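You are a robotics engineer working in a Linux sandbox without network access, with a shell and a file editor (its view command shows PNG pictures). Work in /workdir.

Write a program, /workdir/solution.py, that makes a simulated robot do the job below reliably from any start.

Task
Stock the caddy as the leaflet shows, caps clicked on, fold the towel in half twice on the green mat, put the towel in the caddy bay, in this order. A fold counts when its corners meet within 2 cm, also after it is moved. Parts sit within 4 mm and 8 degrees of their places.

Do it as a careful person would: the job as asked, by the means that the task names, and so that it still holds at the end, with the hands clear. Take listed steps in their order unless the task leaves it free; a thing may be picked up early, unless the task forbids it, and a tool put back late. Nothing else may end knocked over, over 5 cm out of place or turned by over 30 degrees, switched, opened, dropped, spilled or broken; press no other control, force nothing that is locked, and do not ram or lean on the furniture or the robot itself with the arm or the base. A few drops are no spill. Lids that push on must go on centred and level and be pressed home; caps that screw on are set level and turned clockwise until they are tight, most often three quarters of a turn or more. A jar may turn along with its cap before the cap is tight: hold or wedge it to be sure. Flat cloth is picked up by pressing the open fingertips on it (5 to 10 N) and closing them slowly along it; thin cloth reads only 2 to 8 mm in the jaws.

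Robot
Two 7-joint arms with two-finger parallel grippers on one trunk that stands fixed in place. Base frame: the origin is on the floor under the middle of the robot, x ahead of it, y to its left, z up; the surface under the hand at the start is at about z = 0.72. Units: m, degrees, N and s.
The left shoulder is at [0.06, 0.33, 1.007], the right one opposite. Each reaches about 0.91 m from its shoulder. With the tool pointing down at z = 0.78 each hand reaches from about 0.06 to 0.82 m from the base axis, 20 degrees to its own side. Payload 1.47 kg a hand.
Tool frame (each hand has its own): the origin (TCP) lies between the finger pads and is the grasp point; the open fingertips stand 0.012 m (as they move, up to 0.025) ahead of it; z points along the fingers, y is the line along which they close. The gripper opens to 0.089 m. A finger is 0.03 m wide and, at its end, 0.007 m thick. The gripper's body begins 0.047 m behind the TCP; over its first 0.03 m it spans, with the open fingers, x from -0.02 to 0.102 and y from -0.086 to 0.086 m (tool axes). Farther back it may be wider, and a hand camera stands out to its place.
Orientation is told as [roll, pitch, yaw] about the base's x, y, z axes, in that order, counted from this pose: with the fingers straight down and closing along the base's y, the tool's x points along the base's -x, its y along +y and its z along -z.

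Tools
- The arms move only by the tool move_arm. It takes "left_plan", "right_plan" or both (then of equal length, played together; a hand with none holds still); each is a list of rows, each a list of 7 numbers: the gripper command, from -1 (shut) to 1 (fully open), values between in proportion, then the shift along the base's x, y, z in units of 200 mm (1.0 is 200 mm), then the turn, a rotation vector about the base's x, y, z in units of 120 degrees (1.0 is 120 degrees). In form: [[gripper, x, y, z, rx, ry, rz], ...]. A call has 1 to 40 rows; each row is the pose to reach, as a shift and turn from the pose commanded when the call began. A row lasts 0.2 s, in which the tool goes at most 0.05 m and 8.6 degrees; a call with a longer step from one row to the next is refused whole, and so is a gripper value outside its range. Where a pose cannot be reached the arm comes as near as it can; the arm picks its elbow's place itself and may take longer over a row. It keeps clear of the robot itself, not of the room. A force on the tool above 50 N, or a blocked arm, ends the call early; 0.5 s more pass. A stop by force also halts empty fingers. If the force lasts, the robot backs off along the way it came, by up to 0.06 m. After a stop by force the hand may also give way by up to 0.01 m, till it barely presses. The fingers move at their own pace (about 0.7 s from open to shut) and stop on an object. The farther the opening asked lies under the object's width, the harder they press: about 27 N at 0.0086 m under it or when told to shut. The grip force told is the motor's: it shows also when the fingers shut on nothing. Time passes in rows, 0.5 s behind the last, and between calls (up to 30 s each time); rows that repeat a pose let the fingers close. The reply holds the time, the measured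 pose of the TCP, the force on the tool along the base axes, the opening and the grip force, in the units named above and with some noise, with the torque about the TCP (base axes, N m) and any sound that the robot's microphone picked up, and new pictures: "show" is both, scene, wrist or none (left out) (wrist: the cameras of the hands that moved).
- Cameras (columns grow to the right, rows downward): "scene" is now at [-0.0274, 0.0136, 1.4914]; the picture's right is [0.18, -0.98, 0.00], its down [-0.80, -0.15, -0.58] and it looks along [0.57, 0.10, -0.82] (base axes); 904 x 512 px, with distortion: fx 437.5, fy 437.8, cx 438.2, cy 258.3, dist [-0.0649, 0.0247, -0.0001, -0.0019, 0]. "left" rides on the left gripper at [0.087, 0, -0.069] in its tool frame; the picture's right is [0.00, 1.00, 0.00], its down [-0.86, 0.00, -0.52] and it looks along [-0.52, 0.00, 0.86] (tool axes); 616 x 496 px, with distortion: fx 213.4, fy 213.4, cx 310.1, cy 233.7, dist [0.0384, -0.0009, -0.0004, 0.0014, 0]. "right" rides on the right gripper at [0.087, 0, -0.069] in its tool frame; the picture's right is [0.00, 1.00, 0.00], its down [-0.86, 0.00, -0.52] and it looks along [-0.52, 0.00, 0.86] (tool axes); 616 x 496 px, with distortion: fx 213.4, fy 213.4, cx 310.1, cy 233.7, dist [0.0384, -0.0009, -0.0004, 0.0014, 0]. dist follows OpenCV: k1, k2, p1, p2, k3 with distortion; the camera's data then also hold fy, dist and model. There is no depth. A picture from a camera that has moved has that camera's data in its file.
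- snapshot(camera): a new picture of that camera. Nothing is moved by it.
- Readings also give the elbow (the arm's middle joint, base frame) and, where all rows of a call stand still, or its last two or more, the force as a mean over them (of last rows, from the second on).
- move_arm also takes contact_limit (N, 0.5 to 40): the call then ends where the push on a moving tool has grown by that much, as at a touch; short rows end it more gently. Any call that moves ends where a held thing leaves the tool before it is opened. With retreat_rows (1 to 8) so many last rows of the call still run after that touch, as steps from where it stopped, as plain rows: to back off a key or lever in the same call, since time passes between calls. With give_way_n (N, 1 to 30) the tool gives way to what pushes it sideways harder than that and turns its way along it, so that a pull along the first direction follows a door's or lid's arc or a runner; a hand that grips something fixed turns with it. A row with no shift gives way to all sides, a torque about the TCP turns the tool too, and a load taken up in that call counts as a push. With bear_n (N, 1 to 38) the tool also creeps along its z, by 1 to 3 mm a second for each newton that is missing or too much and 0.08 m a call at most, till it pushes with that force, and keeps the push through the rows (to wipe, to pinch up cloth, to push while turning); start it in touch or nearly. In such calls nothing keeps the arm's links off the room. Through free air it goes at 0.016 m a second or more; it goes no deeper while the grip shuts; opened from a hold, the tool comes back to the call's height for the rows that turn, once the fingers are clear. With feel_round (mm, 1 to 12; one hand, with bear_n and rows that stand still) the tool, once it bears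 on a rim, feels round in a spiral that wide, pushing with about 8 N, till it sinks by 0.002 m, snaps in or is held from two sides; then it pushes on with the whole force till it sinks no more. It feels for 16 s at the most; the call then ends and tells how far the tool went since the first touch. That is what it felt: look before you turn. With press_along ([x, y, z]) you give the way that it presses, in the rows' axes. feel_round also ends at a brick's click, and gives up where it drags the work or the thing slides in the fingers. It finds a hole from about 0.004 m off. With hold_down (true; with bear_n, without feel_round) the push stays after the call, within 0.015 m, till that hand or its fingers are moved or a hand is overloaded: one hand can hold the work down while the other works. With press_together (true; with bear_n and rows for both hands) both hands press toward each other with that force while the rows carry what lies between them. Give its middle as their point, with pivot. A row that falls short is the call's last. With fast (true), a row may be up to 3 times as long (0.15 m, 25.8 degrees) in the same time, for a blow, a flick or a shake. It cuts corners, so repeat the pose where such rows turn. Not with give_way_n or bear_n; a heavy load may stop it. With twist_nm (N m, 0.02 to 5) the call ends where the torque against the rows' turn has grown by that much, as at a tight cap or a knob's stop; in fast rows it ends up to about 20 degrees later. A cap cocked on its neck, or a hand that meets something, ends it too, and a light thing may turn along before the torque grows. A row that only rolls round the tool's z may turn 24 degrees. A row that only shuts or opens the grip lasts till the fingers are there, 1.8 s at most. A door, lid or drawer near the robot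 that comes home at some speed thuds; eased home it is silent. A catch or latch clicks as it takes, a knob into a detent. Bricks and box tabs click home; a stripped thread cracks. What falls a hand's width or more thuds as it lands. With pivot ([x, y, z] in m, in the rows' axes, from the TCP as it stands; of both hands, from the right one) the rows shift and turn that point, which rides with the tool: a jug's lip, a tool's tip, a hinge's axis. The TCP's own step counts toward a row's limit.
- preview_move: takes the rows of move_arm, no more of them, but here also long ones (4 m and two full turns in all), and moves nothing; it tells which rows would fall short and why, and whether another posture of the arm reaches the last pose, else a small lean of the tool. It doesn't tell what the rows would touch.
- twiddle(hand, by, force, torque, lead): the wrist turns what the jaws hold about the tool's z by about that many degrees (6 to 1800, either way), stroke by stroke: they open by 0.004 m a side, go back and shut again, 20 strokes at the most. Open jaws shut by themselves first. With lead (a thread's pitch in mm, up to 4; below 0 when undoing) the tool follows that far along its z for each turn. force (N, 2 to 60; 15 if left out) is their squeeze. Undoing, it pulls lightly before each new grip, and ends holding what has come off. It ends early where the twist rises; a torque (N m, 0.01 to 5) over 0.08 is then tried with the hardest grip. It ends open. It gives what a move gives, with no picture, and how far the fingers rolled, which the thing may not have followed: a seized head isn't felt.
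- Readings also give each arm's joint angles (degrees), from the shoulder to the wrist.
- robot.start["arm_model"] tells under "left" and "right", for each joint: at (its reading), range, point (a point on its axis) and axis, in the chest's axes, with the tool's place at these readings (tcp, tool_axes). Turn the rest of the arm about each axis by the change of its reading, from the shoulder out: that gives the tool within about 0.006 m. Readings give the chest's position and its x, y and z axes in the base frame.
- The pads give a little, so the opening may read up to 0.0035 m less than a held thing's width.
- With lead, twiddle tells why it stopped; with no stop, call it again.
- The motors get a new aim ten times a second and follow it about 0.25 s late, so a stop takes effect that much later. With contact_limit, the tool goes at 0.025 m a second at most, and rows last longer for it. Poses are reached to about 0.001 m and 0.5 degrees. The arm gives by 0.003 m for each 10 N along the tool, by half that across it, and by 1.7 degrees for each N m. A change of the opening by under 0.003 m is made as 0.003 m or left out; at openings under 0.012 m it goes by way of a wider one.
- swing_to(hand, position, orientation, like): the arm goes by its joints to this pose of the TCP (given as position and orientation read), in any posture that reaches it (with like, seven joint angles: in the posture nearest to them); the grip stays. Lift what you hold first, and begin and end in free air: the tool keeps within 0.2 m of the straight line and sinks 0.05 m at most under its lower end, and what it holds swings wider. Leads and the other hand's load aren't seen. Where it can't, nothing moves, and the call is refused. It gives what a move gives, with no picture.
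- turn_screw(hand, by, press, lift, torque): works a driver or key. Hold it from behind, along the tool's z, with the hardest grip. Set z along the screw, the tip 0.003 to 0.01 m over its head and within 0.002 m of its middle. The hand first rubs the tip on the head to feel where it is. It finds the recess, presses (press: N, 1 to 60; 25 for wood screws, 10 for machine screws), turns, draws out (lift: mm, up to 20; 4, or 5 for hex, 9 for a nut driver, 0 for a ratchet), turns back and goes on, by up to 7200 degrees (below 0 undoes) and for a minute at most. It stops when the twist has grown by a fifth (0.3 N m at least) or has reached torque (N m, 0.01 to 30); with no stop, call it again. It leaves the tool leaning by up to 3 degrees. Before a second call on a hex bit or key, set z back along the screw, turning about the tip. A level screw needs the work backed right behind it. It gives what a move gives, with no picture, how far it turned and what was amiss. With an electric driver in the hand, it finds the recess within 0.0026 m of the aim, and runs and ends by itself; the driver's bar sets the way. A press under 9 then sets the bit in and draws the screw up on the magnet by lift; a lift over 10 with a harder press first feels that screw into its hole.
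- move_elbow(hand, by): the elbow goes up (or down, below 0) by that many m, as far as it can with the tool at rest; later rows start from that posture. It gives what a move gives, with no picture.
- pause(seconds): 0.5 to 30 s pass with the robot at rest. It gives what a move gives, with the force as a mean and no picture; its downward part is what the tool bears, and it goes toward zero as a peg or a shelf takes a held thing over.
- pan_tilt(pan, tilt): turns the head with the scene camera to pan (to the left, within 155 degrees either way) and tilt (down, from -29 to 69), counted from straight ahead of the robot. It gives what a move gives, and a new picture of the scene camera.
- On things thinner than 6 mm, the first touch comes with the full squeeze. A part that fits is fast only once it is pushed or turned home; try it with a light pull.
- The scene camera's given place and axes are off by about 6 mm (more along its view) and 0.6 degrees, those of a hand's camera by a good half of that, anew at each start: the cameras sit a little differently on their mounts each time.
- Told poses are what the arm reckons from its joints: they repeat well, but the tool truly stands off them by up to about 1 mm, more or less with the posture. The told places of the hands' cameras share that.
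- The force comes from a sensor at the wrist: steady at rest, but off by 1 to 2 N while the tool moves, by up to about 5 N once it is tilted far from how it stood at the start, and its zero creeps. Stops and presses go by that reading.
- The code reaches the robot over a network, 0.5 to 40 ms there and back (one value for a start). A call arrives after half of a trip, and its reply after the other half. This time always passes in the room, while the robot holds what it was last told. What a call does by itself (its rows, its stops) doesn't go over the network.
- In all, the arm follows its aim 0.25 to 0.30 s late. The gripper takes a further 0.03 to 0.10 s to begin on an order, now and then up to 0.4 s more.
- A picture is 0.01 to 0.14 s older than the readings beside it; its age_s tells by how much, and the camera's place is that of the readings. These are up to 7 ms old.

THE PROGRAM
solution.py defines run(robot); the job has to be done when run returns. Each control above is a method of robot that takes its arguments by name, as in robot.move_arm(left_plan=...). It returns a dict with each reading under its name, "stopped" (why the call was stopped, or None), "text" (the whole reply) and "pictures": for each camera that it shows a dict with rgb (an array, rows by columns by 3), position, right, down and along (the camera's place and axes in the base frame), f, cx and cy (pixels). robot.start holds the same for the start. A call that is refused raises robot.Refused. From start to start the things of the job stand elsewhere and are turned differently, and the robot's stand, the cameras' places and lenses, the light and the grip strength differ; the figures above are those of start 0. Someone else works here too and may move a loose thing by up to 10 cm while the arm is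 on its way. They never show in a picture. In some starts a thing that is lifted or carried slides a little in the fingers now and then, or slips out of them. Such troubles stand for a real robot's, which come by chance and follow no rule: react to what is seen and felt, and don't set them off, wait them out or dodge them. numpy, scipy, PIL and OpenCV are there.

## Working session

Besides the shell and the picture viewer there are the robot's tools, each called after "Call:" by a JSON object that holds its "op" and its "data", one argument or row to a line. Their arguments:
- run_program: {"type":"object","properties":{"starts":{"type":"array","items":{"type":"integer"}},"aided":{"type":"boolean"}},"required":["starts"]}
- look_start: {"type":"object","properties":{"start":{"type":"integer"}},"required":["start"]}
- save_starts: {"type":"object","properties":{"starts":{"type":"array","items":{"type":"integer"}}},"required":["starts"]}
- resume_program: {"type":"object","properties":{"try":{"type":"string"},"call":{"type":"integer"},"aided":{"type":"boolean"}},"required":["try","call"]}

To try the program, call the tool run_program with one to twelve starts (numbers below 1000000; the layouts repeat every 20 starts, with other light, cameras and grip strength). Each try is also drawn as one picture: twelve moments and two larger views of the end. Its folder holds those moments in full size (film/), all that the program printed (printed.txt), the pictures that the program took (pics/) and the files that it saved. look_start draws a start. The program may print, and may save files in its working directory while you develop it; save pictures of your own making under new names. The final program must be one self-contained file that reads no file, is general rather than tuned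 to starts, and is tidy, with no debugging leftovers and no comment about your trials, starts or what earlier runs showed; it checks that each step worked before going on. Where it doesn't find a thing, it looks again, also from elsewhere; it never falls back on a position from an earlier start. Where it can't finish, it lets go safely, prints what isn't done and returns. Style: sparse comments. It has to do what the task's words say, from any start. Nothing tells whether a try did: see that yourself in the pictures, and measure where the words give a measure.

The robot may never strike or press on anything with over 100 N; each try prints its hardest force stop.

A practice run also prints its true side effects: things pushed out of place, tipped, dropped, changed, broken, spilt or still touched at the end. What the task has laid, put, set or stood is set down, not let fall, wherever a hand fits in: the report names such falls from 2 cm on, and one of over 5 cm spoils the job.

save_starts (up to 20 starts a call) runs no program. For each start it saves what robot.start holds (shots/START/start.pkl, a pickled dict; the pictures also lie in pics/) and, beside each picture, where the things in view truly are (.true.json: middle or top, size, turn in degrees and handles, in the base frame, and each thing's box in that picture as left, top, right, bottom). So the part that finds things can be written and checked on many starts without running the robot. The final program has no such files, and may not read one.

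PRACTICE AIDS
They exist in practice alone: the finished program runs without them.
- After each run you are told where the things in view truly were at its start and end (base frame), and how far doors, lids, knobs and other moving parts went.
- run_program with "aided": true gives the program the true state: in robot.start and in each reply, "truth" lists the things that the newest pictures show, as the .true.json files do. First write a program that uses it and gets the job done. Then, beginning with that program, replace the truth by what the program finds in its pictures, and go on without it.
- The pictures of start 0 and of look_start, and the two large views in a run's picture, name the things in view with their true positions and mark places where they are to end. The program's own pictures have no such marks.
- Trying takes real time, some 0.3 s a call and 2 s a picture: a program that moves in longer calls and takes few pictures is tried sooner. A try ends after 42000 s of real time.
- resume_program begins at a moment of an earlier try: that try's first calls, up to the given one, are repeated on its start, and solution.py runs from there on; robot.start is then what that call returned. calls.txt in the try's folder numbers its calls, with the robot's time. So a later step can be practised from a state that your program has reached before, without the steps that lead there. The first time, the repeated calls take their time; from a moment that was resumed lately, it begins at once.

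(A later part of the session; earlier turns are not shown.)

```bash
cd /workdir; cat src/60_towel.py
```

```text
# ---------------------------------------------------------------- the towel

LONG, SHORT = 0.36, 0.3
HOLDS = 0.0012
HIGH = 0.98
PITCH = 25
CAMERA = 0.087
# How far an end of the towel stands out over the table's edge to be clamped, and the hand's pitch and roll there.
OVERHANG, ASKEW, LEVEL = 0.015, 8, -85
# How far from the towel's free edges the strip's end and the second crease are clamped.
INSET, CREASE_INSET = 0.04, 0.065
# From this time on the towel is no longer started afresh for a small flaw; and when to give up.
LATE, TOO_LATE = 1700, 2300
# Compass directions that suit the arms' reach: of the towel drawn out, its diagonal, its length when spread, the first crease.
TRAIL, DIAGONAL, SPREAD, CREASE = 42, 105, -15, 86
# How two hands stand on a line from the right to the left one: each nose's turn from that line, and the pitch.
FACING = ((-180, PITCH), (0, PITCH))
HANGING = ((-180, 0), (0, 0))
AHEAD = ((-135, PITCH), (-45, PITCH))
UPRIGHT = ((-135, 0), (-45, 0))
REACHING = ((-75, 10), (-30, 35))
DOWN = [0, 0, -1]


def over(point, height, nose, pitch, roll=0):
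    """The stance that has the fingers' lowest corners at a height over the mat."""
    return at(point, MAT + height + FINGER * abs(toward(pitch)[1])), nose, pitch, roll


def resting(point, height, nose, pitch):
    """The stance that has the lowest edge of the shut fingers over a point."""
    return over(point + np.sign(pitch) * FINGER * toward(pitch)[0] * toward(nose), height, nose, pitch)


def pair(middle, height, line, span, form, roll=0):
    return {hand: over(middle + side * toward(line) * span / 2, height, line + turn, pitch, roll)
            for (hand, side), (turn, pitch) in zip(SIDES.items(), form)}


class Towel:
    def __init__(self, arms, hands, caddy, bodies):
        self.arms, self.hands, self.caddy, self.bodies = arms, hands, caddy, bodies
        self.mat = self.brink = self.lowest = None
        self.holding, self.stage, self.doubts = set(), 'loose', []
        # The bay's side that the parts stand on, and the diagonal along which the towel is laid in, its corners last.
        self.side = SIDES['left' if abs(wrap(caddy.yaw)) > 90 else 'right']
        self.lay = wrap(caddy.yaw - 135 - 5 * self.side)

    def passes(self, good, flaw):
        """Whether to go on after a check; late in the job a flaw is only noted."""
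        if not good and self.arms.reply['time_s'] > LATE:
            self.doubts.append(flaw)
        return good or flaw in self.doubts

    def go(self, ways, **options):
        arms, hands = self.arms, self.hands
        for _ in range(2):
            ran = hands.go(ways, **options)
            if any(arms.opening(hand) < HOLDS for hand in self.holding):
                raise Missed('the towel slipped out')
            if 'contact_limit' in options or all(np.linalg.norm(hands.tip(h) - way[-1][0]) < 0.015 for h, way in ways.items()):
                return
            if not ran:
                break
            ways = {hand: way[-1:] for hand, way in ways.items()}
        raise Missed('a hand did not get there')

    def both(self, stances, **options):
        self.go({hand: [stance[hand] for stance in stances] for hand in HANDS}, **options)

    def enter(self, stances):
        """Bring the parked hands high over their stances, from their own side if the other arm is in the way."""
        hands = self.hands
        for hand, (tip, nose, pitch, _) in stances.items():
            for aside in (0, 0.12, 0.24):
                if hand in hands.parked and hands.enter(hand, at(tip, HIGH) + [0, aside * SIDES[hand], 0], nose, pitch) and aside:
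                    hands.go({hand: [(at(tip, HIGH) + [0, 0.1 * SIDES[hand], 0],)]})
            if hand in hands.parked:
                raise Missed('a hand did not get there')

    def has_room(self, hand, stance, gap):
        pos, rot = self.hands.pose(hand, *stance)
        joints = self.arms.chain[hand].posture(pos, rot)
        points = pos + 0.01 * UP + np.vstack(hand_points(gap)) @ tool_axes(rot).T
        return joints is not None and abs(joints[6]) < 150 and room_for(points, self.bodies, self.caddy) > 0.01

    def held(self):
        """The middle, direction and length of the line between the fingertips."""
        left, right = (self.hands.tip(hand)[:2] for hand in HANDS)
        return (left + right) / 2, heading(left - right), np.linalg.norm(left - right)

    def withdraw(self, which=HANDS):
        hands = self.hands
        busy = [hand for hand in which if hand not in hands.parked]
        if busy:
            hands.go({hand: [(at(hands.tip(hand), max(HIGH, hands.tip(hand)[2])),)] for hand in busy})
        for hand in busy[::-1] * 2:
            hands.park(hand)

    def survey(self):
        """Find the mat, and learn from its edges how the cameras are mounted."""
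        arms, hands = self.arms, self.hands
        for turn in (0, 20, -20):
            if turn:
                arms.robot.pan_tilt(pan=10 + turn, tilt=55)
            views = {'scene': [arms.look('scene')]}
            rough = spot_mat(views['scene'][0])
            if rough:
                break
        else:
            raise Failed('the mat was not found')
        for hand, side in SIDES.items():
            stances = [(at(rough.world(uv), z), side * nose, 0) for uv, z, nose in (
                ((-0.13, 0.1 * side - 0.04), HIGH, -50), ((-0.1, -0.06), 0.92, 30), ((-0.06, 0.05 * side - 0.02), HIGH, 100))]
            if hands.enter(hand, *stances[0]):
                views[hand] = [arms.look(hand)]
                for stance in stances[1:]:
                    hands.go({hand: [stance]})
                    views[hand].append(arms.look(hand))
            self.withdraw()
        self.mat, fixes = fit_mat(views, rough)
        arms.fix.update(fixes)
        log('mat', self.mat.xy.round(4), round(self.mat.yaw, 2), (self.mat.half * 2).round(4), {k: v.round(4).tolist() for k, v in fixes.items()})

    def feel_edge(self):
        """Find the table's left edge by touch."""
        mat, low = self.mat, TABLE - 0.008

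        def stances(*path):
            return [(at(mat.world([-0.1, mat.half[1] + out]), z), mat.yaw, ASKEW, roll) for out, z, roll in path]

        approach = stances((0.03, HIGH, 0), (0.06, MAT + 0.1, -40), (0.06, low, LEVEL), (0.024, low, LEVEL))
        self.enter({'left': approach[0]})
        self.go({'left': approach}, gap=0)
        self.go({'left': stances((0, low, LEVEL))}, step=0.002, contact_limit=3)
        self.brink = mat.local(self.hands.tip('left')[:2])[1]
        log('brink', self.arms.reply['time_s'], round(self.brink - mat.half[1], 4), self.arms.force('left'), self.arms.reply['stopped'])
        self.go({'left': approach[:0:-1]})
        self.go({'left': approach[:1]})

    def outline(self):
        return towel_in(self.arms.look('scene'), self.mat.world([0, -0.17]), (0.3, 0.47), 0.002)

    def unmoved(self, outline):
        """Make sure that no mat shows where the towel was."""
        view = self.arms.look('scene')
        shift = 0.008 * np.array([toward(angle) for angle in range(0, 360, 90)])
        bare = (view.sample(green_map(view), lifted(outline.points[::7, None] + shift, MAT)) > 0.5).all(1)
        if bare.mean() > 0.01:
            raise Missed('the towel was moved')

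    def sight(self, corners, window=0.03, contrast=0.5):
        """Look straight down on corners, {hand: (point, outward direction, nose)}; returns the outline's and the top layer's."""
        stances = {hand: over(point - CAMERA * toward(nose), 0.05, nose, 0) for hand, (point, _, nose) in corners.items()}
        self.enter(stances)
        self.go({hand: [stance] for hand, stance in stances.items()}, gap=0.03)
        seen = []
        for hand, (point, outward, _) in corners.items():
            view = self.arms.look(hand)
            corner = towel_in(view, point, 0.07, 0.001).corner(outward, window)
            if np.linalg.norm(corner - point) > 0.04:
                raise Missed('the towel is not where it was')
            seen.append((corner, top_corner(view, corner, outward, contrast)))
            rec('sight', hand=hand, guess=point, seen=seen[-1], outward=outward)
        return np.swapaxes(seen, 0, 1)

    def press(self, stances, force, shifts=None, gaps=(0, 0)):
        """Press the fingertips on the cloth; they may then be shifted along it, or opened from one gap to another."""
        hands = self.hands
        self.enter(stances)
        self.go({hand: [(tip + 0.04 * UP, *bearing)] for hand, (tip, *bearing) in stances.items()}, gap=gaps[0])
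        self.go({hand: [(tip + 0.006 * UP,)] for hand, (tip, *_) in stances.items()}, step=0.02)
        shares = np.r_[np.zeros(8), np.linspace(0, 1, 9), 1] if shifts or gaps[1] else np.zeros(10)
        self.arms.play({hand: [(self.arms.aim[hand][0] + at(shifts[hand], 0) * share if shifts else self.arms.aim[hand][0],
                                self.arms.aim[hand][1], np.interp(share, (0, 1), gaps)) for share in shares] for hand in stances},
                       bear_n=force, press_along=DOWN)
        log('   press', self.arms.reply['time_s'], {h: (round(1000 * (hands.tip(h)[2] - stances[h][0][2]), 1), self.arms.force(h).tolist()) for h in stances})
        hands.go({hand: [(hands.tip(hand) + (0.035 + 0.001 * force) * UP,)] for hand in stances}, step=0.02)

    def pinch(self, stances, gap, anchor=np.zeros(2), force=6):
        """Pinch up the cloth under the stances; with an anchor direction, the finger on that side stands still."""
        arms = self.arms
        press = {'bear_n': force, 'press_along': DOWN}
        self.go({hand: [stance] for hand, stance in stances.items()}, gap=gap, step=0.02)
        arms.play({hand: [(*arms.aim[hand], gap)] * 5 for hand in stances}, **press)
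        arms.play({hand: [(arms.aim[hand][0] + at(anchor * (gap - rest) / 2, 0), arms.aim[hand][1], rest)
                          for rest in np.linspace(gap, 0.015, 10)[1:]] for hand in stances}, **press)
        arms.play({hand: [(arms.aim[hand][0] + 0.005 * UP, arms.aim[hand][1], rest) for rest in (0.015, 0.015, 0)]
                   for hand in stances})
        self.hands.go({hand: [(self.hands.tip(hand) + 0.02 * UP,)] for hand in stances}, step=0.015)
        self.holding |= {hand for hand in stances if arms.opening(hand) >= HOLDS}
        log('   pinch', arms.reply['time_s'], {h: arms.opening(h) for h in stances})
        return self.holding >= set(stances)

    def let_go(self, which, gap=0.04):
        """Open, and draw the fingers back along the pinched ridge."""
        hands = self.hands
        self.holding -= set(which)
        self.arms.play({hand: [(*self.arms.aim[hand], gap)] for hand in which})
        hands.go({hand: [(hands.tip(hand) + at(-back * toward(hands.bearing[hand][0]), up),)
                         for back, up in ((0.015, 0.012), (0.03, 0.07))] for hand in which}, step=0.02)

    def put_down(self):
        """Lay on the mat whatever the hands still hold."""
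        hands = self.hands
        self.holding = {hand for hand in self.holding if self.arms.opening(hand) >= HOLDS}
        self.withdraw([hand for hand in HANDS if hand not in self.holding])
        if self.holding:
            tips = {hand: hands.tip(hand) for hand in self.holding}
            middle = np.mean(list(tips.values()), 0)
            shift = self.mat.world(np.clip(self.mat.local(middle[:2]), -0.13, 0.13)) - middle[:2]
            ways = {hand: [(at(tip, max(tip[2], 1.05)), *hands.bearing[hand][:2], 0), (at(tip[:2] + shift, 1.05),)]
                    for hand, tip in tips.items()}
            if np.linalg.norm(shift) > 0.03 and not hands.go(ways):
                for hand, way in ways.items():
                    hands.enter(hand, way[-1][0], 0)
            for z, options in ((min(middle[2], MAT + 0.08), {}), (MAT + 0.025, {'contact_limit': 6})):
                hands.go({hand: [(at(hands.tip(hand), z),)] for hand in tips}, **options)
            self.let_go(list(tips))

    # Spreading

    def stance_at(self, hand, tip, height, inset=0.02, skew=0):
        point, inward = tip
        outward = heading(point - self.arms.chain[hand].shoulder[:2])
        nose = outward + np.clip(wrap(inward + skew - outward), -135, 135)
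        return over(point + inset * toward(inward + skew / 3) + FINGER * toward(nose), height, nose, PITCH)

    def scoop(self, hand, tip, skew=0):
        """Pinch a tip of the towel, (point, direction of the cloth), after a close look."""
        point, *bearing = self.stance_at(hand, tip, 0)
        self.enter({hand: (point + [0, 0.1 * SIDES[hand], 0], *bearing)})
        self.go({hand: [self.stance_at(hand, tip, 0.12, 0, skew)]}, gap=0.06)
        for inset in (0.02, 0.025, 0.03):
            for _ in range(3):
                self.go({hand: [self.stance_at(hand, tip, 0.05, 0, skew)]}, gap=0.06)
                guess, tip = tip[0], towel_in(self.arms.look(hand), tip[0], 0.045, 0.001).tip(tip[1])
                log('  scoop', hand, tip[0].round(3), round(tip[1]), 'from', guess.round(3), nearest(tip[0]))
                if np.linalg.norm(tip[0] - guess) < 0.035:
                    break
            self.go({hand: [self.stance_at(hand, tip, 0.04, inset, skew)]})
            if self.pinch({hand: self.stance_at(hand, tip, 0.004, inset, skew)}, 0.06):
                return
        raise Missed('the fingers caught no cloth')

    def loose_tip(self, outline):
        """The sharpest tip of the towel that the left hand has room to take."""
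        tips = (outline.tip(inward) for inward in range(-120, 121, 15))
        tips = sorted(tips, key=lambda tip: abs(outline.angle(tip[0]) - 80) + 0.2 * abs(wrap(tip[1])))
        return next((tip for tip in tips if self.has_room('left', self.stance_at('left', tip, 0.005), 0.06)), tips[0])

    def pluck(self, outline, inward):
        """Pinch up the top layer with the left hand, a little inside the tip against a compass direction."""
        point, inward = outline.tip(inward)
        spots = [point + inset * toward(inward) for inset in (0.07, 0.1, 0.04)] + [outline.points.mean(0)]
        patches = (outline.near(spot, 0.025) for spot in spots)
        stances = (over(patch.mean(0), 0.008, inward + turn, pitch) for patch in patches if len(patch)
                   for pitch in (PITCH, 0, 40) for turn in (0, 30, -30, 60, -60, 90, -90, 180))
        for tip, *bearing in itertools.islice((stance for stance in stances if self.has_room('left', stance, 0.06)), 3):
            self.enter({'left': (tip, *bearing)})
            self.go({'left': [(at(self.hands.tip('left'), HIGH),), (at(tip, HIGH), *bearing), (tip + 0.04 * UP,)]}, gap=0.06)
            rec('pluck', tip=tip, bearing=bearing)
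            if self.pinch({'left': (tip, *bearing)}, 0.06):
                return
        raise Missed('the fingers caught no cloth')

    def trail(self):
        """Let the towel hang from the left hand, and draw it out on the mat; returns the tip that hung lowest."""
        hands = self.hands
< truncated lines 272-361 >
...2, crease, SHORT, FACING, 1.5)
        self.both([pair(start + s * way, height, crease, span, FACING) for s, height in
                   ((0, 0.154), (0.03, 0.129), (0.165, 0.019), (0.175, 0.007))], step=0.02)
        self.let_go(HANDS, 0.022)

    def even_up(self, quad):
        """Slide the strip's top layer until the lower one just shows beside it at both corners; returns these, or None."""
        axis, outward = toward(quad.axis), toward(quad.axis - 90)
        unseen = np.full(2, -0.003)
        for turn in range(5):
            corners, tops = self.sight({hand: (corner, quad.axis - 90 + 45 * side, quad.axis - 90)
                                        for (hand, side), corner in zip(SIDES.items(), quad.corners[[3, 2]])}, 0.045, 0.38)
            shows = (corners - tops) @ outward > 0.001
            shorts, aside = np.where(shows, (corners - tops) @ outward, unseen), (corners - tops).sum(0) @ axis
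            rec('even', shorts=shorts, aside=aside, axis=quad.axis)
            if shorts.min() > 0 and shorts.max() < 0.01 and abs(aside) < 0.006:
                return corners
            if turn == 4:
                near = shorts.min() > -0.01 and shorts.max() < 0.015 and abs(aside) < 0.012
                return corners if self.passes(near, 'the first fold is uneven') else None
            self.slide_top(tops, tops + np.outer(shorts - 0.005, outward) + aside * axis)
            unseen = np.where(shows | (unseen > 0), 0.002, -0.011)

    def slide_top(self, corners, goals):
        """Slide the strip's top layer so that its two corners go to their goals, pulling rather than pushing it."""
        line = heading(corners[0] - corners[1])
        turn, outward = turn2(heading(goals[0] - goals[1]) - line), toward(line - 90)
        spots = [corner - inset * toward(line) - (0.035 if (goal - corner) @ outward > -0.005 else 0.11) * outward
                 for corner, goal, inset in zip(corners, goals, (0.06, -0.03))]
        self.press({hand: resting(spot, 0, line + nose, pitch) for hand, spot, (nose, pitch) in zip(HANDS, spots, REACHING)}, 5,
                   {hand: goals.mean(0) + turn @ (spot - corners.mean(0)) - spot for hand, spot in zip(HANDS, spots)})

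    def overhang(self, point):
        return self.mat.local(point)[1] - self.brink

    def clamp(self, points, axis, gap, thickness):
        """Take what stands out over the table's edge flat between the fingers, at the first point that gives all layers."""
        arms, out = self.arms, toward(self.mat.yaw + 90)
        for point in points:
            spot = point - toward(axis) * (self.overhang(point) - 0.0025) / (toward(axis) @ out)
            approach = [(at(spot + s * out, MAT + up), axis - 90, self.mat.yaw + ASKEW + 90 - axis, roll) for s, up, roll in
                        ((0.01, 0.12, -10), (0.07, 0.06, LEVEL), (0.05, 0, LEVEL), (0.012, 0, LEVEL))]
            self.enter({'left': approach[0]})
            self.go({'left': approach[2 * (self.hands.bearing['left'][2] == LEVEL):]}, gap=gap)
            self.go({'left': [(at(spot, MAT + 0.001),)]}, step=0.004, contact_limit=8)
            mark(self, 'round', 'left')
            arms.play({'left': [(*arms.aim['left'], rest) for rest in (*np.linspace(gap, 0.015, 5), 0, 0, 0, 0)]})
            arms.play({'left': [(*arms.aim['left'], 0)] * 4})
            mark(self, 'shut', 'left', grip=arms.reply['left_grip_force'])
            good = thickness[0] < arms.opening('left') < thickness[1]
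            if good or point is points[-1] and arms.opening('left') > thickness[0]:
                self.holding = {'left'}
                return self.hands.tip('left')[:2]
            self.go({'left': [(self.hands.tip('left'),)] * 3}, gap=gap)
            self.go({'left': approach[2:3]}, step=0.015)
        self.go({'left': approach[1::-1]})
        raise Missed('the fingers did not get all layers')

    def sweep(self, origin, direction, path, step):
        """Lead the left hand through (distance from an origin in a compass direction, height over the mat, roll)."""
        pitch = self.hands.bearing['left'][1]
        nose = self.hands.bearing['left'][0]
        nose += (direction - nose) % 180 - 90
        self.go({'left': [(at(origin + s * toward(direction), MAT + up), nose, pitch, roll) for s, up, roll in path]}, step=step)

    def release(self, gap):
        """Open the left hand a little, and draw it back along its fingers."""
        self.holding = set()
        self.arms.play({'left': [(*self.arms.aim['left'], gap)]})
        clear = self.hands.tip('left') + 0.04 * self.arms.aim['left'][1].apply(UP)
        self.go({'left': [(clear,), (clear + 0.05 * UP,)]}, step=0.01)

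    def draw_out(self, corners, axis):
        """Draw the strip out until there is enough of its free corner to clamp; returns the corners' new places."""
        lack = 0.025 - self.overhang(corners[0] + INSET * toward(axis + 90))
        if lack < 0.005:
            return corners
        spot = self.clamp([corners[0] + s * toward(axis + 90) for s in (0.115, 0.135)], axis, 0.04, (0.0015, 0.0036))
        shift = lack * toward(axis + 9)
        self.go({'left': [(at(spot + shift, MAT + 0.002),)]}, step=0.005)
        mark(self, 'drawn', 'left', lack=lack)
        self.holding = set()
        self.arms.play({'left': [(*self.arms.aim['left'], 0.04)]})
        self.go({'left': [(at(spot + shift + 0.03 * toward(axis), MAT),)]}, step=0.015)
        return corners + 0.85 * shift

    def fold_twice(self, corners):
        """Clamp the strip's left end, draw it out until its middle is at the table's edge, and lay it over onto the right end."""
        self.withdraw(['right'])
        axis = heading(corners[0] - corners[1])
        corners = self.draw_out(corners, axis)
        spot = self.clamp([corners[0] + s * toward(axis + 90) for s in (INSET, INSET + 0.012)], axis, 0.045, (0.0015, 0.0036))
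        length, inset = (spot - corners[1]) @ turn2(axis)
        depth, radius = SHORT - length, length - SHORT / 2
        far = spot + (radius + 0.016) * toward(axis - math.degrees((LONG / 4 - inset) / 0.185))
        goal, lack = corners[1] + far - spot, 0
        self.go({'left': [(at(spot + 0.3 * (far - spot), MAT + 0.012),)]}, step=0.012)
        for _ in range(2):
            far, guess = far + lack * toward(axis), goal + lack * toward(axis)
            self.go({'left': [(at(far, MAT + 0.05), *self.hands.bearing['left'][:2], -60)]}, step=0.012)
            mark(self, 'pulled', 'scene', depth=depth)
            self.sweep(far, axis, ((-0.27 * radius, 0.73 * radius, -35), (-0.6 * radius, 0.92 * radius, -15), (-0.9 * radius, 0.95 * radius, 0)), 0.02)
            goal = towel_in(self.arms.look('left'), guess, 0.07, 0.001).corner(axis - 135, 0.045)
            axis = heading(far - goal) - math.degrees(math.asin(inset / np.linalg.norm(far - goal)))
            lack = 0.023 - self.overhang(goal + turn2(axis) @ [SHORT / 2, CREASE_INSET])
            mark(self, 'upright', 'scene', goal=goal, guess=guess, axis=axis, lack=lack)
            if lack < 0.005:
                break
        # The upper layers fall back a little when the towel is carried, so they are laid that much farther out.
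        end = goal + turn2(axis) @ [depth - 0.002, inset - 0.006]
        self.sweep(end, axis, ((0.63 * radius, 0.84 * radius, 20), (0.36 * radius, 0.63 * radius, 32)), 0.015)
        mark(self, 'lean', 'both')
        self.sweep(end, axis, ((0.028, 0.055, 40), (0.012, 0.03, 48), (0.004, 0.016, 52)), 0.012)
        mark(self, 'down', 'left')
        self.release(0.014)
        mark(self, 'free', 'left')
        self.lowest = goal

    def square_up(self, hand, corner, outward, nose):
        """Slide the top layer's corner over the lowest one; False if they don't meet."""
        along, across = toward(outward - 45), toward(outward + 45)
        for turn in range(3):
            (corner,), (top,) = self.sight({hand: (corner, outward, nose)})
            if self.stage == 'stowed' or np.linalg.norm(self.lowest - corner) > 0.04:
                self.lowest = corner
            shift = self.lowest - 0.003 * toward(outward) - top
            rec('square', corner=corner, top=top, lowest=self.lowest, axis=outward + 135)
            spot = top - (0.035 if shift @ along > -0.005 else 0.08) * along - 0.045 * across
            stances = (resting(spot, self.caddy.ground(spot) - MAT + 0.003, nose + swing, pitch)
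                       for swing in (0, -30, 30) for pitch in (0, 25, 40))
            stance = next((stance for stance in stances if all(
                self.has_room(hand, (stance[0] + at(way, 0), *stance[1:]), 0) for way in (0 * shift, shift))), None)
            if np.linalg.norm(shift) < 0.011 or turn == 2 or stance is None:
                return self.passes(max(spatial.distance.pdist([corner, top, self.lowest])) < 0.021, 'the corners may not meet')
            self.press({hand: stance}, 5, {hand: shift})

    # Carrying

    def turn_over(self, quad):
        """Lift the folded towel by its crease, and lay it down with its corners over the table's edge; returns their place."""
        axis = heading(quad.corners[3] - quad.corners[2])
        spot = self.clamp([self.lowest + turn2(axis) @ [SHORT / 2, CREASE_INSET + s] for s in (0, 0.014, -0.012)], axis, 0.05, (0.0026, 0.0075))
        length, beside = (spot - self.lowest) @ turn2(axis)
        self.sweep(spot, axis, ((0, 0.02, -72), (-0.012, 0.05, -55), (-0.045, 0.1, -30), (-0.08, 0.14, -10), (-0.09, 0.17, 0)), 0.015)
        mark(self, 'hanging', 'scene', length=length, beside=beside)
        axis, corner = self.mat.yaw + 120, self.mat.world([-0.07, self.brink + 0.029])
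        end = corner - turn2(axis) @ [length, -beside]
        self.sweep(end, axis, ((length + 0.04, 0.17, 0), (length + 0.035, 0.145, 0)), 0.025)
        self.sweep(end, axis, ((length + 0.015, 0.122, 10), (length - 0.03, 0.098, 22), (0.045, 0.062, 38), (0.014, 0.03, 48),
                               (0.002, 0.016, 52)), 0.012)
        mark(self, 'flipped', 'left')
        self.release(0.016)
        (corner,), _ = self.sight({'left': (corner, axis - 45, self.mat.yaw)})
        mark(self, 'turned', None, over=self.overhang(corner))
        return corner, axis - 50

    def carry(self, corner, diagonal):
        """Clamp all four corners together, let the towel hang from them, and lay it into the bay."""
        spot = self.clamp([corner, corner + 0.002 * toward(diagonal - 90)], diagonal, 0.066, (0.0024, 0.008))
        mark(self, 'kclamp', None)
        self.sweep(spot, diagonal, ((0, 0.02, -72), (-0.005, 0.045, -55), (-0.03, 0.1, -25), (-0.08, 0.18, -5), (-0.12, 0.28, 0)), 0.022)
        # With the parts to the left of the bay, the wrist passes over them and has to stay higher.
        reach, least, tilt = (0.65, 0.044, -0.9) if self.side > 0 else (1, 0, 1)
        bay = self.caddy.world(BAY)
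        nose, pitch = self.lay - 90 * self.side, self.hands.bearing['left'][1]

        def stances(*path):
            return [(at(bay + min(s, reach * s) * toward(self.lay), CADDY_FLOOR + max(up, least)), nose, pitch, tilt * roll)
                    for s, up, roll in path]

        round_parts = [(at(self.caddy.world([0.23, v]), MAT + 0.28), nose) for v in (-0.2, 0) if self.side > 0]
        self.go({'left': round_parts + stances((-0.115, 0.28, 0))}, step=0.03)
        mark(self, 'overbay', 'scene')
        self.go({'left': stances((-0.12, 0.22, 0), (-0.11, 0.195, 0), (-0.05, 0.145, 5), (0, 0.095, 12), (0.044, 0.05, 20),
                                 (0.065, 0.03, 20), (0.072, 0.02, 20))}, step=0.014)
        mark(self, 'laid', 'left')
        self.holding = set()
        self.arms.play({'left': [(*self.arms.aim['left'], 0.02)]})
        self.go({'left': stances((0.083, 0.033, 15), (0.092, 0.06, 12), (0.092, 0.1, 12))}, step=0.012)
        mark(self, 'released', 'left')

    def lies_folded(self, outline):
        """Whether the towel lies in the bay as a rectangle, with the top layer's corner at the outline's."""
        quad = outline.quad(self.caddy.yaw, 0.005)
        if (np.abs(self.caddy.local(outline.points) - BAY) < BAY_HALF + 0.015).all(1).mean() < 0.9:
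            return False
        if not self.passes(quad.fits((0.09, 0.21), (0.11, 0.21), 0.06, 0.04, 1.2), 'the towel lies untidily'):
            return False
        k = np.argmax(quad.corners @ toward(self.lay))
        hand = 'left' if quad.corners[k, 1] > -0.05 else 'right'
        return self.square_up(hand, quad.corners[k], wrap(quad.axis + 45 + 90 * k), self.lay)

    def advance(self):
        """Do what the towel needs next; True once it lies folded in the bay."""
        outline = self.outline()
        strip, flat = outline.quad(CREASE, {'strip': 0.004, 'packet': 0.008}.get(self.stage, 0)), outline.quad(SPREAD, 0)
        log('STEP', self.arms.reply['time_s'], self.stage)
        folded(self.stage)
        rec('step', stage=self.stage, strip=strip.corners, flat=flat.corners)
        if self.stage == 'stowed':
            if self.lies_folded(outline):
                return True
            self.stage = 'spoilt'
        elif self.stage == 'packet':
            self.stage = 'spoilt'
            if (strip.fits((0.085, 0.2), (0.14, 0.22), 0.08, 0.05, 1.25)
                    and self.square_up('left', strip.corners[2], strip.axis - 135, strip.axis - 90)):
                self.carry(*self.turn_over(strip))
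                self.stage = 'stowed'
        elif self.stage == 'strip':
            corners = self.even_up(strip) if strip.fits((0.25, 0.33), (0.14, 0.215), 0.05, 0.04) else None
            self.stage = 'spoilt'
            if corners is not None:
                self.fold_twice(corners)
                self.stage = 'packet'
        elif flat.fits((0.3, 0.38), (0.245, 0.315), 0.06, 0.045):
            self.fold_once(flat)
            self.stage = 'strip'
        else:
            doubled = self.stage == 'spoilt'
            if doubled:
                self.pluck(outline, CREASE + 45 if self.mat.holds(strip.corners) else self.lay + 180)
            else:
                self.scoop('left', self.loose_tip(outline))
            self.stage, self.doubts = 'loose', []
            self.opposite_corners(doubled)
            self.short_edge()
            self.lay_out()
        return False

    def stow(self):
        self.survey()
        self.feel_edge()
        self.withdraw()
        misses = 0
        while misses < 5 and self.arms.reply['time_s'] < TOO_LATE:
            try:
                if self.advance():
                    return self.withdraw()
                misses = 0
            except (Missed, self.arms.robot.Refused) as reason:
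                misses += 1
                print(f'Looking again: {reason}.')
                log('MISSED', self.arms.reply['time_s'], reason)
                self.put_down()
                self.arms.reply = self.arms.robot.pause(seconds=2)
            self.withdraw()
        raise Failed('the towel could not be folded and laid in the bay')
```

```bash
cd /workdir; sed -n 270,363p src/60_towel.py; cat src/90_run.py src/00_head.py src/50_cloth.py
```

```text
        """Let the towel hang from the left hand, and draw it out on the mat; returns the tip that hung lowest."""
        hands = self.hands
        start, way = self.mat.world([-0.225, -0.2]), toward(TRAIL)
        tip, nose = hands.tip('left'), hands.bearing['left'][0]
        round_caddy = [over((start[0], tip[1]), 0.42, nose, 0)] * bool(tip[1] < start[1] - 0.03)
        self.go({'left': [(at(tip, HIGH), nose, 0), *round_caddy, over(start, 0.47, -120, 0)]})
        self.go({'left': [over(start + s * way, height, -120, 0) for s, height in ((0.04, 0.42), (0.4, 0.17), (0.53, 0.025))]}, step=0.03)
        return towel_in(self.arms.look('scene'), start + 0.2 * way, 0.25, 0.002).tip(TRAIL)

    def stretch(self, middle, height, line, most, form, limit):
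        """Draw the hands apart until the cloth between them is taut; returns the span that leaves it just slack."""
        self.both([pair(middle, height, line, most, form)], step=0.005, contact_limit=limit)
        log('   span', round(self.held()[2], 3), [self.arms.opening(h) for h in HANDS])
        return self.held()[2] - 0.002 * limit

    def rake(self, tip):
        """Draw the upper layers back from a tip of the towel; returns the tip that stays."""
        point, inward = tip
        self.press({'left': self.stance_at('left', tip, 0, 0.03)}, 4, {'left': 0.07 * toward(inward)}, (0.015, 0.015))
        self.go({'left': [self.stance_at('left', tip, 0.12, 0)]}, gap=0.06)
        return towel_in(self.arms.look('left'), point + 0.02 * toward(inward), 0.1, 0.001).tip(inward)

    def opposite_corners(self, doubled):
        """Take two opposite corners: the tip that hangs lowest is a corner, and from that one the opposite corner."""
        for turn in range(6):
            tip = self.trail()
            length = np.linalg.norm(tip[0] - self.hands.tip('left')[:2])
            log('  tail', round(length, 3), round(tip[1]), nearest(tip[0]))
            if turn and length > 0.38:
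                return self.scoop('right', tip, np.clip(TRAIL - 7 - tip[1], 0, 25))
            self.let_go(['left'])
            self.go({'left': [(at(self.hands.tip('left'), MAT + 0.16),)]})
            self.scoop('left', self.rake(tip) if doubled and length < 0.37 else tip)
            doubled = length < 0.37
        raise Missed('no corner of the towel came free')

    def short_edge(self):
        """Lay the towel down folded along its diagonal, and move one hand to the free corner that lies on top."""
        end, way = self.mat.world([0.04, 0.04]), toward(DIAGONAL - 90)
        middle, line, span = self.held()
        span = min(span, 0.38)
        self.both([pair(middle, 0.17, line, span, HANGING), pair(end - 0.26 * way, 0.28, DIAGONAL, span, HANGING)])
        span = self.stretch(end - 0.26 * way, 0.28, DIAGONAL, 0.46, HANGING, 3)
        self.both([pair(end - s * way, height, DIAGONAL, span, HANGING) for s, height in
                   ((0.28, 0.24), (0.24, 0.2), (0.14, 0.15), (0.06, 0.09), (0, 0.018))], step=0.03)
        view = self.arms.look('scene')
        outline = towel_in(view, end - 0.17 * way, 0.13, 0.002)
        tips = {hand: outline.tip(DIAGONAL - 90 + 25 * side) for hand, side in SIDES.items()}
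        middle = (tips['left'][0] + tips['right'][0]) / 2 + 0.05 * way
        seams = {hand: seam(view, middle, heading(self.hands.tip(hand)[:2] - tips[hand][0])) for hand in HANDS}
        tip = tips['right' if seams['right'] > 0.9 * seams['left'] else 'left']
        hand = max(HANDS, key=lambda hand: np.linalg.norm(self.hands.tip(hand)[:2] - tip[0]))
        log('  seams', {h: round(1000 * float(v)) for h, v in seams.items()}, hand, [nearest(t[0]) for t in tips.values()])
        self.let_go([hand])
        self.scoop(hand, tip, -30 * SIDES[hand])

    def lay_out(self):
        """Let the towel hang from the ends of a short edge, and lay it out toward the robot."""
        end, way = self.mat.world([-0.165, 0.045]), toward(SPREAD)
        middle, line, span = self.held()
        span = min(span, 0.24)
        self.both([pair(middle + 0.06 * way, 0.17, line, span, AHEAD), pair(end + 0.31 * way, 0.38, SPREAD + 90, span, AHEAD)], step=0.03)
        span = self.stretch(end + 0.31 * way, 0.38, SPREAD + 90, 0.35, AHEAD, 1.5)
        self.both([pair(end + s * way, height, SPREAD + 90, span, AHEAD) for s, height in
                   ((0.34, 0.34), (0.32, 0.295), (0.24, 0.235), (0.14, 0.155), (0.04, 0.06), (0, 0.01))], step=0.03)
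        self.let_go(HANDS, 0.03)
        for inset, gaps in ((0.035, (0.03, 0.07)), (0.008, (0.02, 0.06))):
            self.press(pair(end + inset * 0.707 * way, 0, SPREAD + 90, span - inset * 1.414, UPRIGHT), 5, gaps=gaps)

    # Folding

    def fold_once(self, quad):
        """Pinch the middles of the long edges, so that the halves hang together, and lay them down."""
        seen, _ = self.sight({hand: (corner, quad.axis + 45 * side, quad.axis + 20 * side)
                              for (hand, side), corner in zip(SIDES.items(), quad.front)}, 0.06)
        line = heading(seen[0] - seen[1])
        ends = [corner + (LONG / 2 - 0.0025) * toward(line + 90) for corner in seen]
        self.both([pair(np.mean(ends, 0), 0.05, line, SHORT - 0.02, FACING)], gap=0.05)
        for end, (hand, side) in zip(ends, SIDES.items()):
            out, along = ((towel_in(self.arms.look(hand), end, 0.04, 0.001).points - end) @ turn2(line) * side).T
            end += side * toward(line) * min(out[np.abs(along - finger) < 0.004].max(initial=-0.04) for finger in (-0.028, 0.028))
        rec('fold1', left=ends[0], right=ends[1], quad=quad.corners)
        middle, span = np.mean(ends, 0), np.linalg.norm(ends[0] - ends[1]) - 0.02 - 2 * FINGER
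        self.unmoved(quad.outline)
        self.both([pair(middle, 0.04, line, span, FACING)])
        if not self.pinch(pair(middle, 0.004, line, span, FACING), 0.05):
            raise Missed('the fingers caught no cloth')
        crease = self.mat.yaw + CREASE
        way = toward(crease + 90)
        start = self.mat.world([-0.195, self.brink + OVERHANG - SHORT / 2]) - 0.175 * way
        self.both([pair(middle, 0.115, line, span, FACING), pair(start - 0.015 * way, 0.2, crease, span, FACING)], step=0.03)
        span = self.stretch(start - 0.015 * way, 0.2, crease, SHORT, FACING, 1.5)
        self.both([pair(start + s * way, height, crease, span, FACING) for s, height in
                   ((0, 0.154), (0.03, 0.129), (0.165, 0.019), (0.175, 0.007))], step=0.02)


def stand_back(arms, hands):
    """Open the right hand and take it out of the way."""
    arms.move(HAND, at(arms.aim[HAND][0], max(1.0, arms.aim[HAND][0][2])), gap=FULL)
    hands.park(HAND)


def run(robot):
    arms = Arms(robot)
    hands = Hands(arms)
    hands.park('left')
    stocker, undone = Stocker(arms, hands), []
    try:
        stocker.stock()
    except (Failed, robot.Refused) as reason:
        undone.append(f'the caddy is not fully stocked ({reason})')
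    stand_back(arms, hands)
    if undone:
        undone.append('the towel is neither folded nor in the bay')
    else:
        towel = Towel(arms, hands, stocker.caddy, list(stocker.bodies.values()))
        try:
            towel.stow()
            undone += towel.doubts
        except Failed as reason:
            undone.append(str(reason))
    print('Not done: ' + '; '.join(undone) + '.' if undone else 'Done.')
"""Stock the cleaning caddy, fold the towel twice on the mat and lay it in the caddy's bay."""
import functools
import itertools
import math

import cv2
import numpy as np
from scipy import ndimage, optimize, spatial, stats
from scipy.spatial.transform import Rotation as Rot

TABLE = 0.72
MAT = TABLE + 0.002
HANDS = ('left', 'right')
SIDES = {'left': 1, 'right': -1}
FULL = 0.089
TOOL_AT_REST = np.diag([-1.0, 1.0, -1.0])
UP = np.array([0.0, 0.0, 1.0])


class Failed(Exception):
    """The job can't be finished."""


class Missed(Exception):
    """A step went wrong, but can be tried again after a fresh look."""


def unit(v):
    return np.asarray(v, float) / max(np.linalg.norm(v), 1e-12)


def at(xy, z):
    return np.array([xy[0], xy[1], z], float)


def heading(v):
    return math.degrees(math.atan2(v[1], v[0]))


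def toward(angle):
    return np.array([math.cos(math.radians(angle)), math.sin(math.radians(angle))])


def wrap(angle):
    return (angle + 180) % 360 - 180


def turn2(angle):
    c, s = toward(angle)
    return np.array([[c, -s], [s, c]])


def attitude(yaw, pitch=0.0):
    return Rot.from_euler('xyz', [0, pitch, yaw], degrees=True)


def lean(tilt, direction):
    """Rotation that swings the fingers by tilt degrees toward a compass direction."""
    return Rot.from_rotvec(at(toward(direction - 90), 0) * math.radians(tilt))


def split(rot):
    """A hand's rotation as a lean (rotation vector) and a yaw."""
    axis = rot.apply(UP)
    tilt = unit(np.cross(UP, axis)) * math.acos(np.clip(axis[2], -1, 1))
    return tilt, math.degrees((Rot.from_rotvec(-tilt) * rot).as_rotvec()[2])



# ---------------------------------------------------------------- fingertip moves

TIP = 0.025
FINGER = 0.015


def gentle(poses):
    return all(np.linalg.norm(b[0] - a[0]) < 0.048 and (b[1] * a[1].inv()).magnitude() < math.radians(8.2)
               for a, b in zip(poses, poses[1:]))


class Hands:
    """Moves of the fingertips. A stance is (tip, nose, pitch, roll): the compass direction of the hand's camera
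    side, how far the fingers point that way, and how far to the left of it. The hands lean further where their
    reach needs it."""

    def __init__(self, arms):
        self.arms = arms
        self.bearing, self.parked = {}, set()

    def tip(self, hand):
        pos, rot = self.arms.aim[hand]
        return pos - rot.apply(UP) * TIP

    def pose(self, hand, tip, nose, pitch, roll=0):
        rot = lean(roll, nose + 90) * attitude(nose + 180, pitch)
        return self.eased(hand, tip + rot.apply(UP) * TIP, rot)

    def eased(self, hand, pos, rot):
        tip = pos - rot.apply(UP) * TIP
        home, axis = self.arms.chain[hand].shoulder - tip, rot.apply(UP)
        far = np.linalg.norm(home)
        least, most = np.arccos(np.clip((far ** 2 + 0.27 ** 2 - np.array([0.3, 0.695]) ** 2) / (2 * far * 0.27), -1, 0.97))
        angle = math.acos(axis @ home / far)
        rot = Rot.from_rotvec(unit(np.cross(home, axis)) * (np.clip(angle, least, most) - angle)) * rot
        return tip + rot.apply(UP) * TIP, rot

    def enter(self, hand, tip, nose, pitch=0):
        arrived = self.arms.swing(hand, *self.pose(hand, np.array(tip, float), nose, pitch))
        if arrived:
            self.bearing[hand] = (nose, pitch, 0)
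            self.parked.discard(hand)
        return arrived

    def park(self, hand):
        if hand not in self.parked and self.enter(hand, [0.3, SIDES[hand] * 0.55, 1.03], 0):
            self.parked.add(hand)
        return hand in self.parked

    def go(self, ways, step=0.04, gap=None, **options):
        """Follow ways {hand: [stance, ...]} of equal length together; a stance may be cut short."""
        arms = self.arms
        rows = {h: [(*arms.aim[h], None)] for h in ways}
        last = {h: (self.tip(h), *self.bearing[h]) for h in ways}
        for goals in zip(*ways.values()):
            goals = {h: (np.array(goal[0], float), *goal[1:], *last[h][len(goal):]) for h, goal in zip(ways, goals)}
            least = max(math.ceil(np.linalg.norm(goals[h][0] - last[h][0]) / step - 1e-6) for h in ways) or 1
            for count in range(least, least + 60):
                legs = {h: [self.pose(h, *(a + (b - a) * t for a, b in zip(last[h], goals[h])))
                            for t in np.arange(1, count + 1) / count] for h in ways}
                if all(gentle(legs[h]) and gentle([self.pose(h, *last[h]), legs[h][0]]) for h in ways):
                    break
            for h in ways:
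                if not gentle([rows[h][-1], legs[h][0]]):
                    legs[h] = arms.line(h, *legs[h][0], start=rows[h][-1]) + legs[h][1:]
                rows[h] += [(*leg[:2], arms.gap[h] if gap is None else gap) for leg in legs[h]]
            last = goals
        self.bearing.update({h: last[h][1:] for h in ways})
        return arms.play({h: rows[h][1:] for h in ways}, **options)
```

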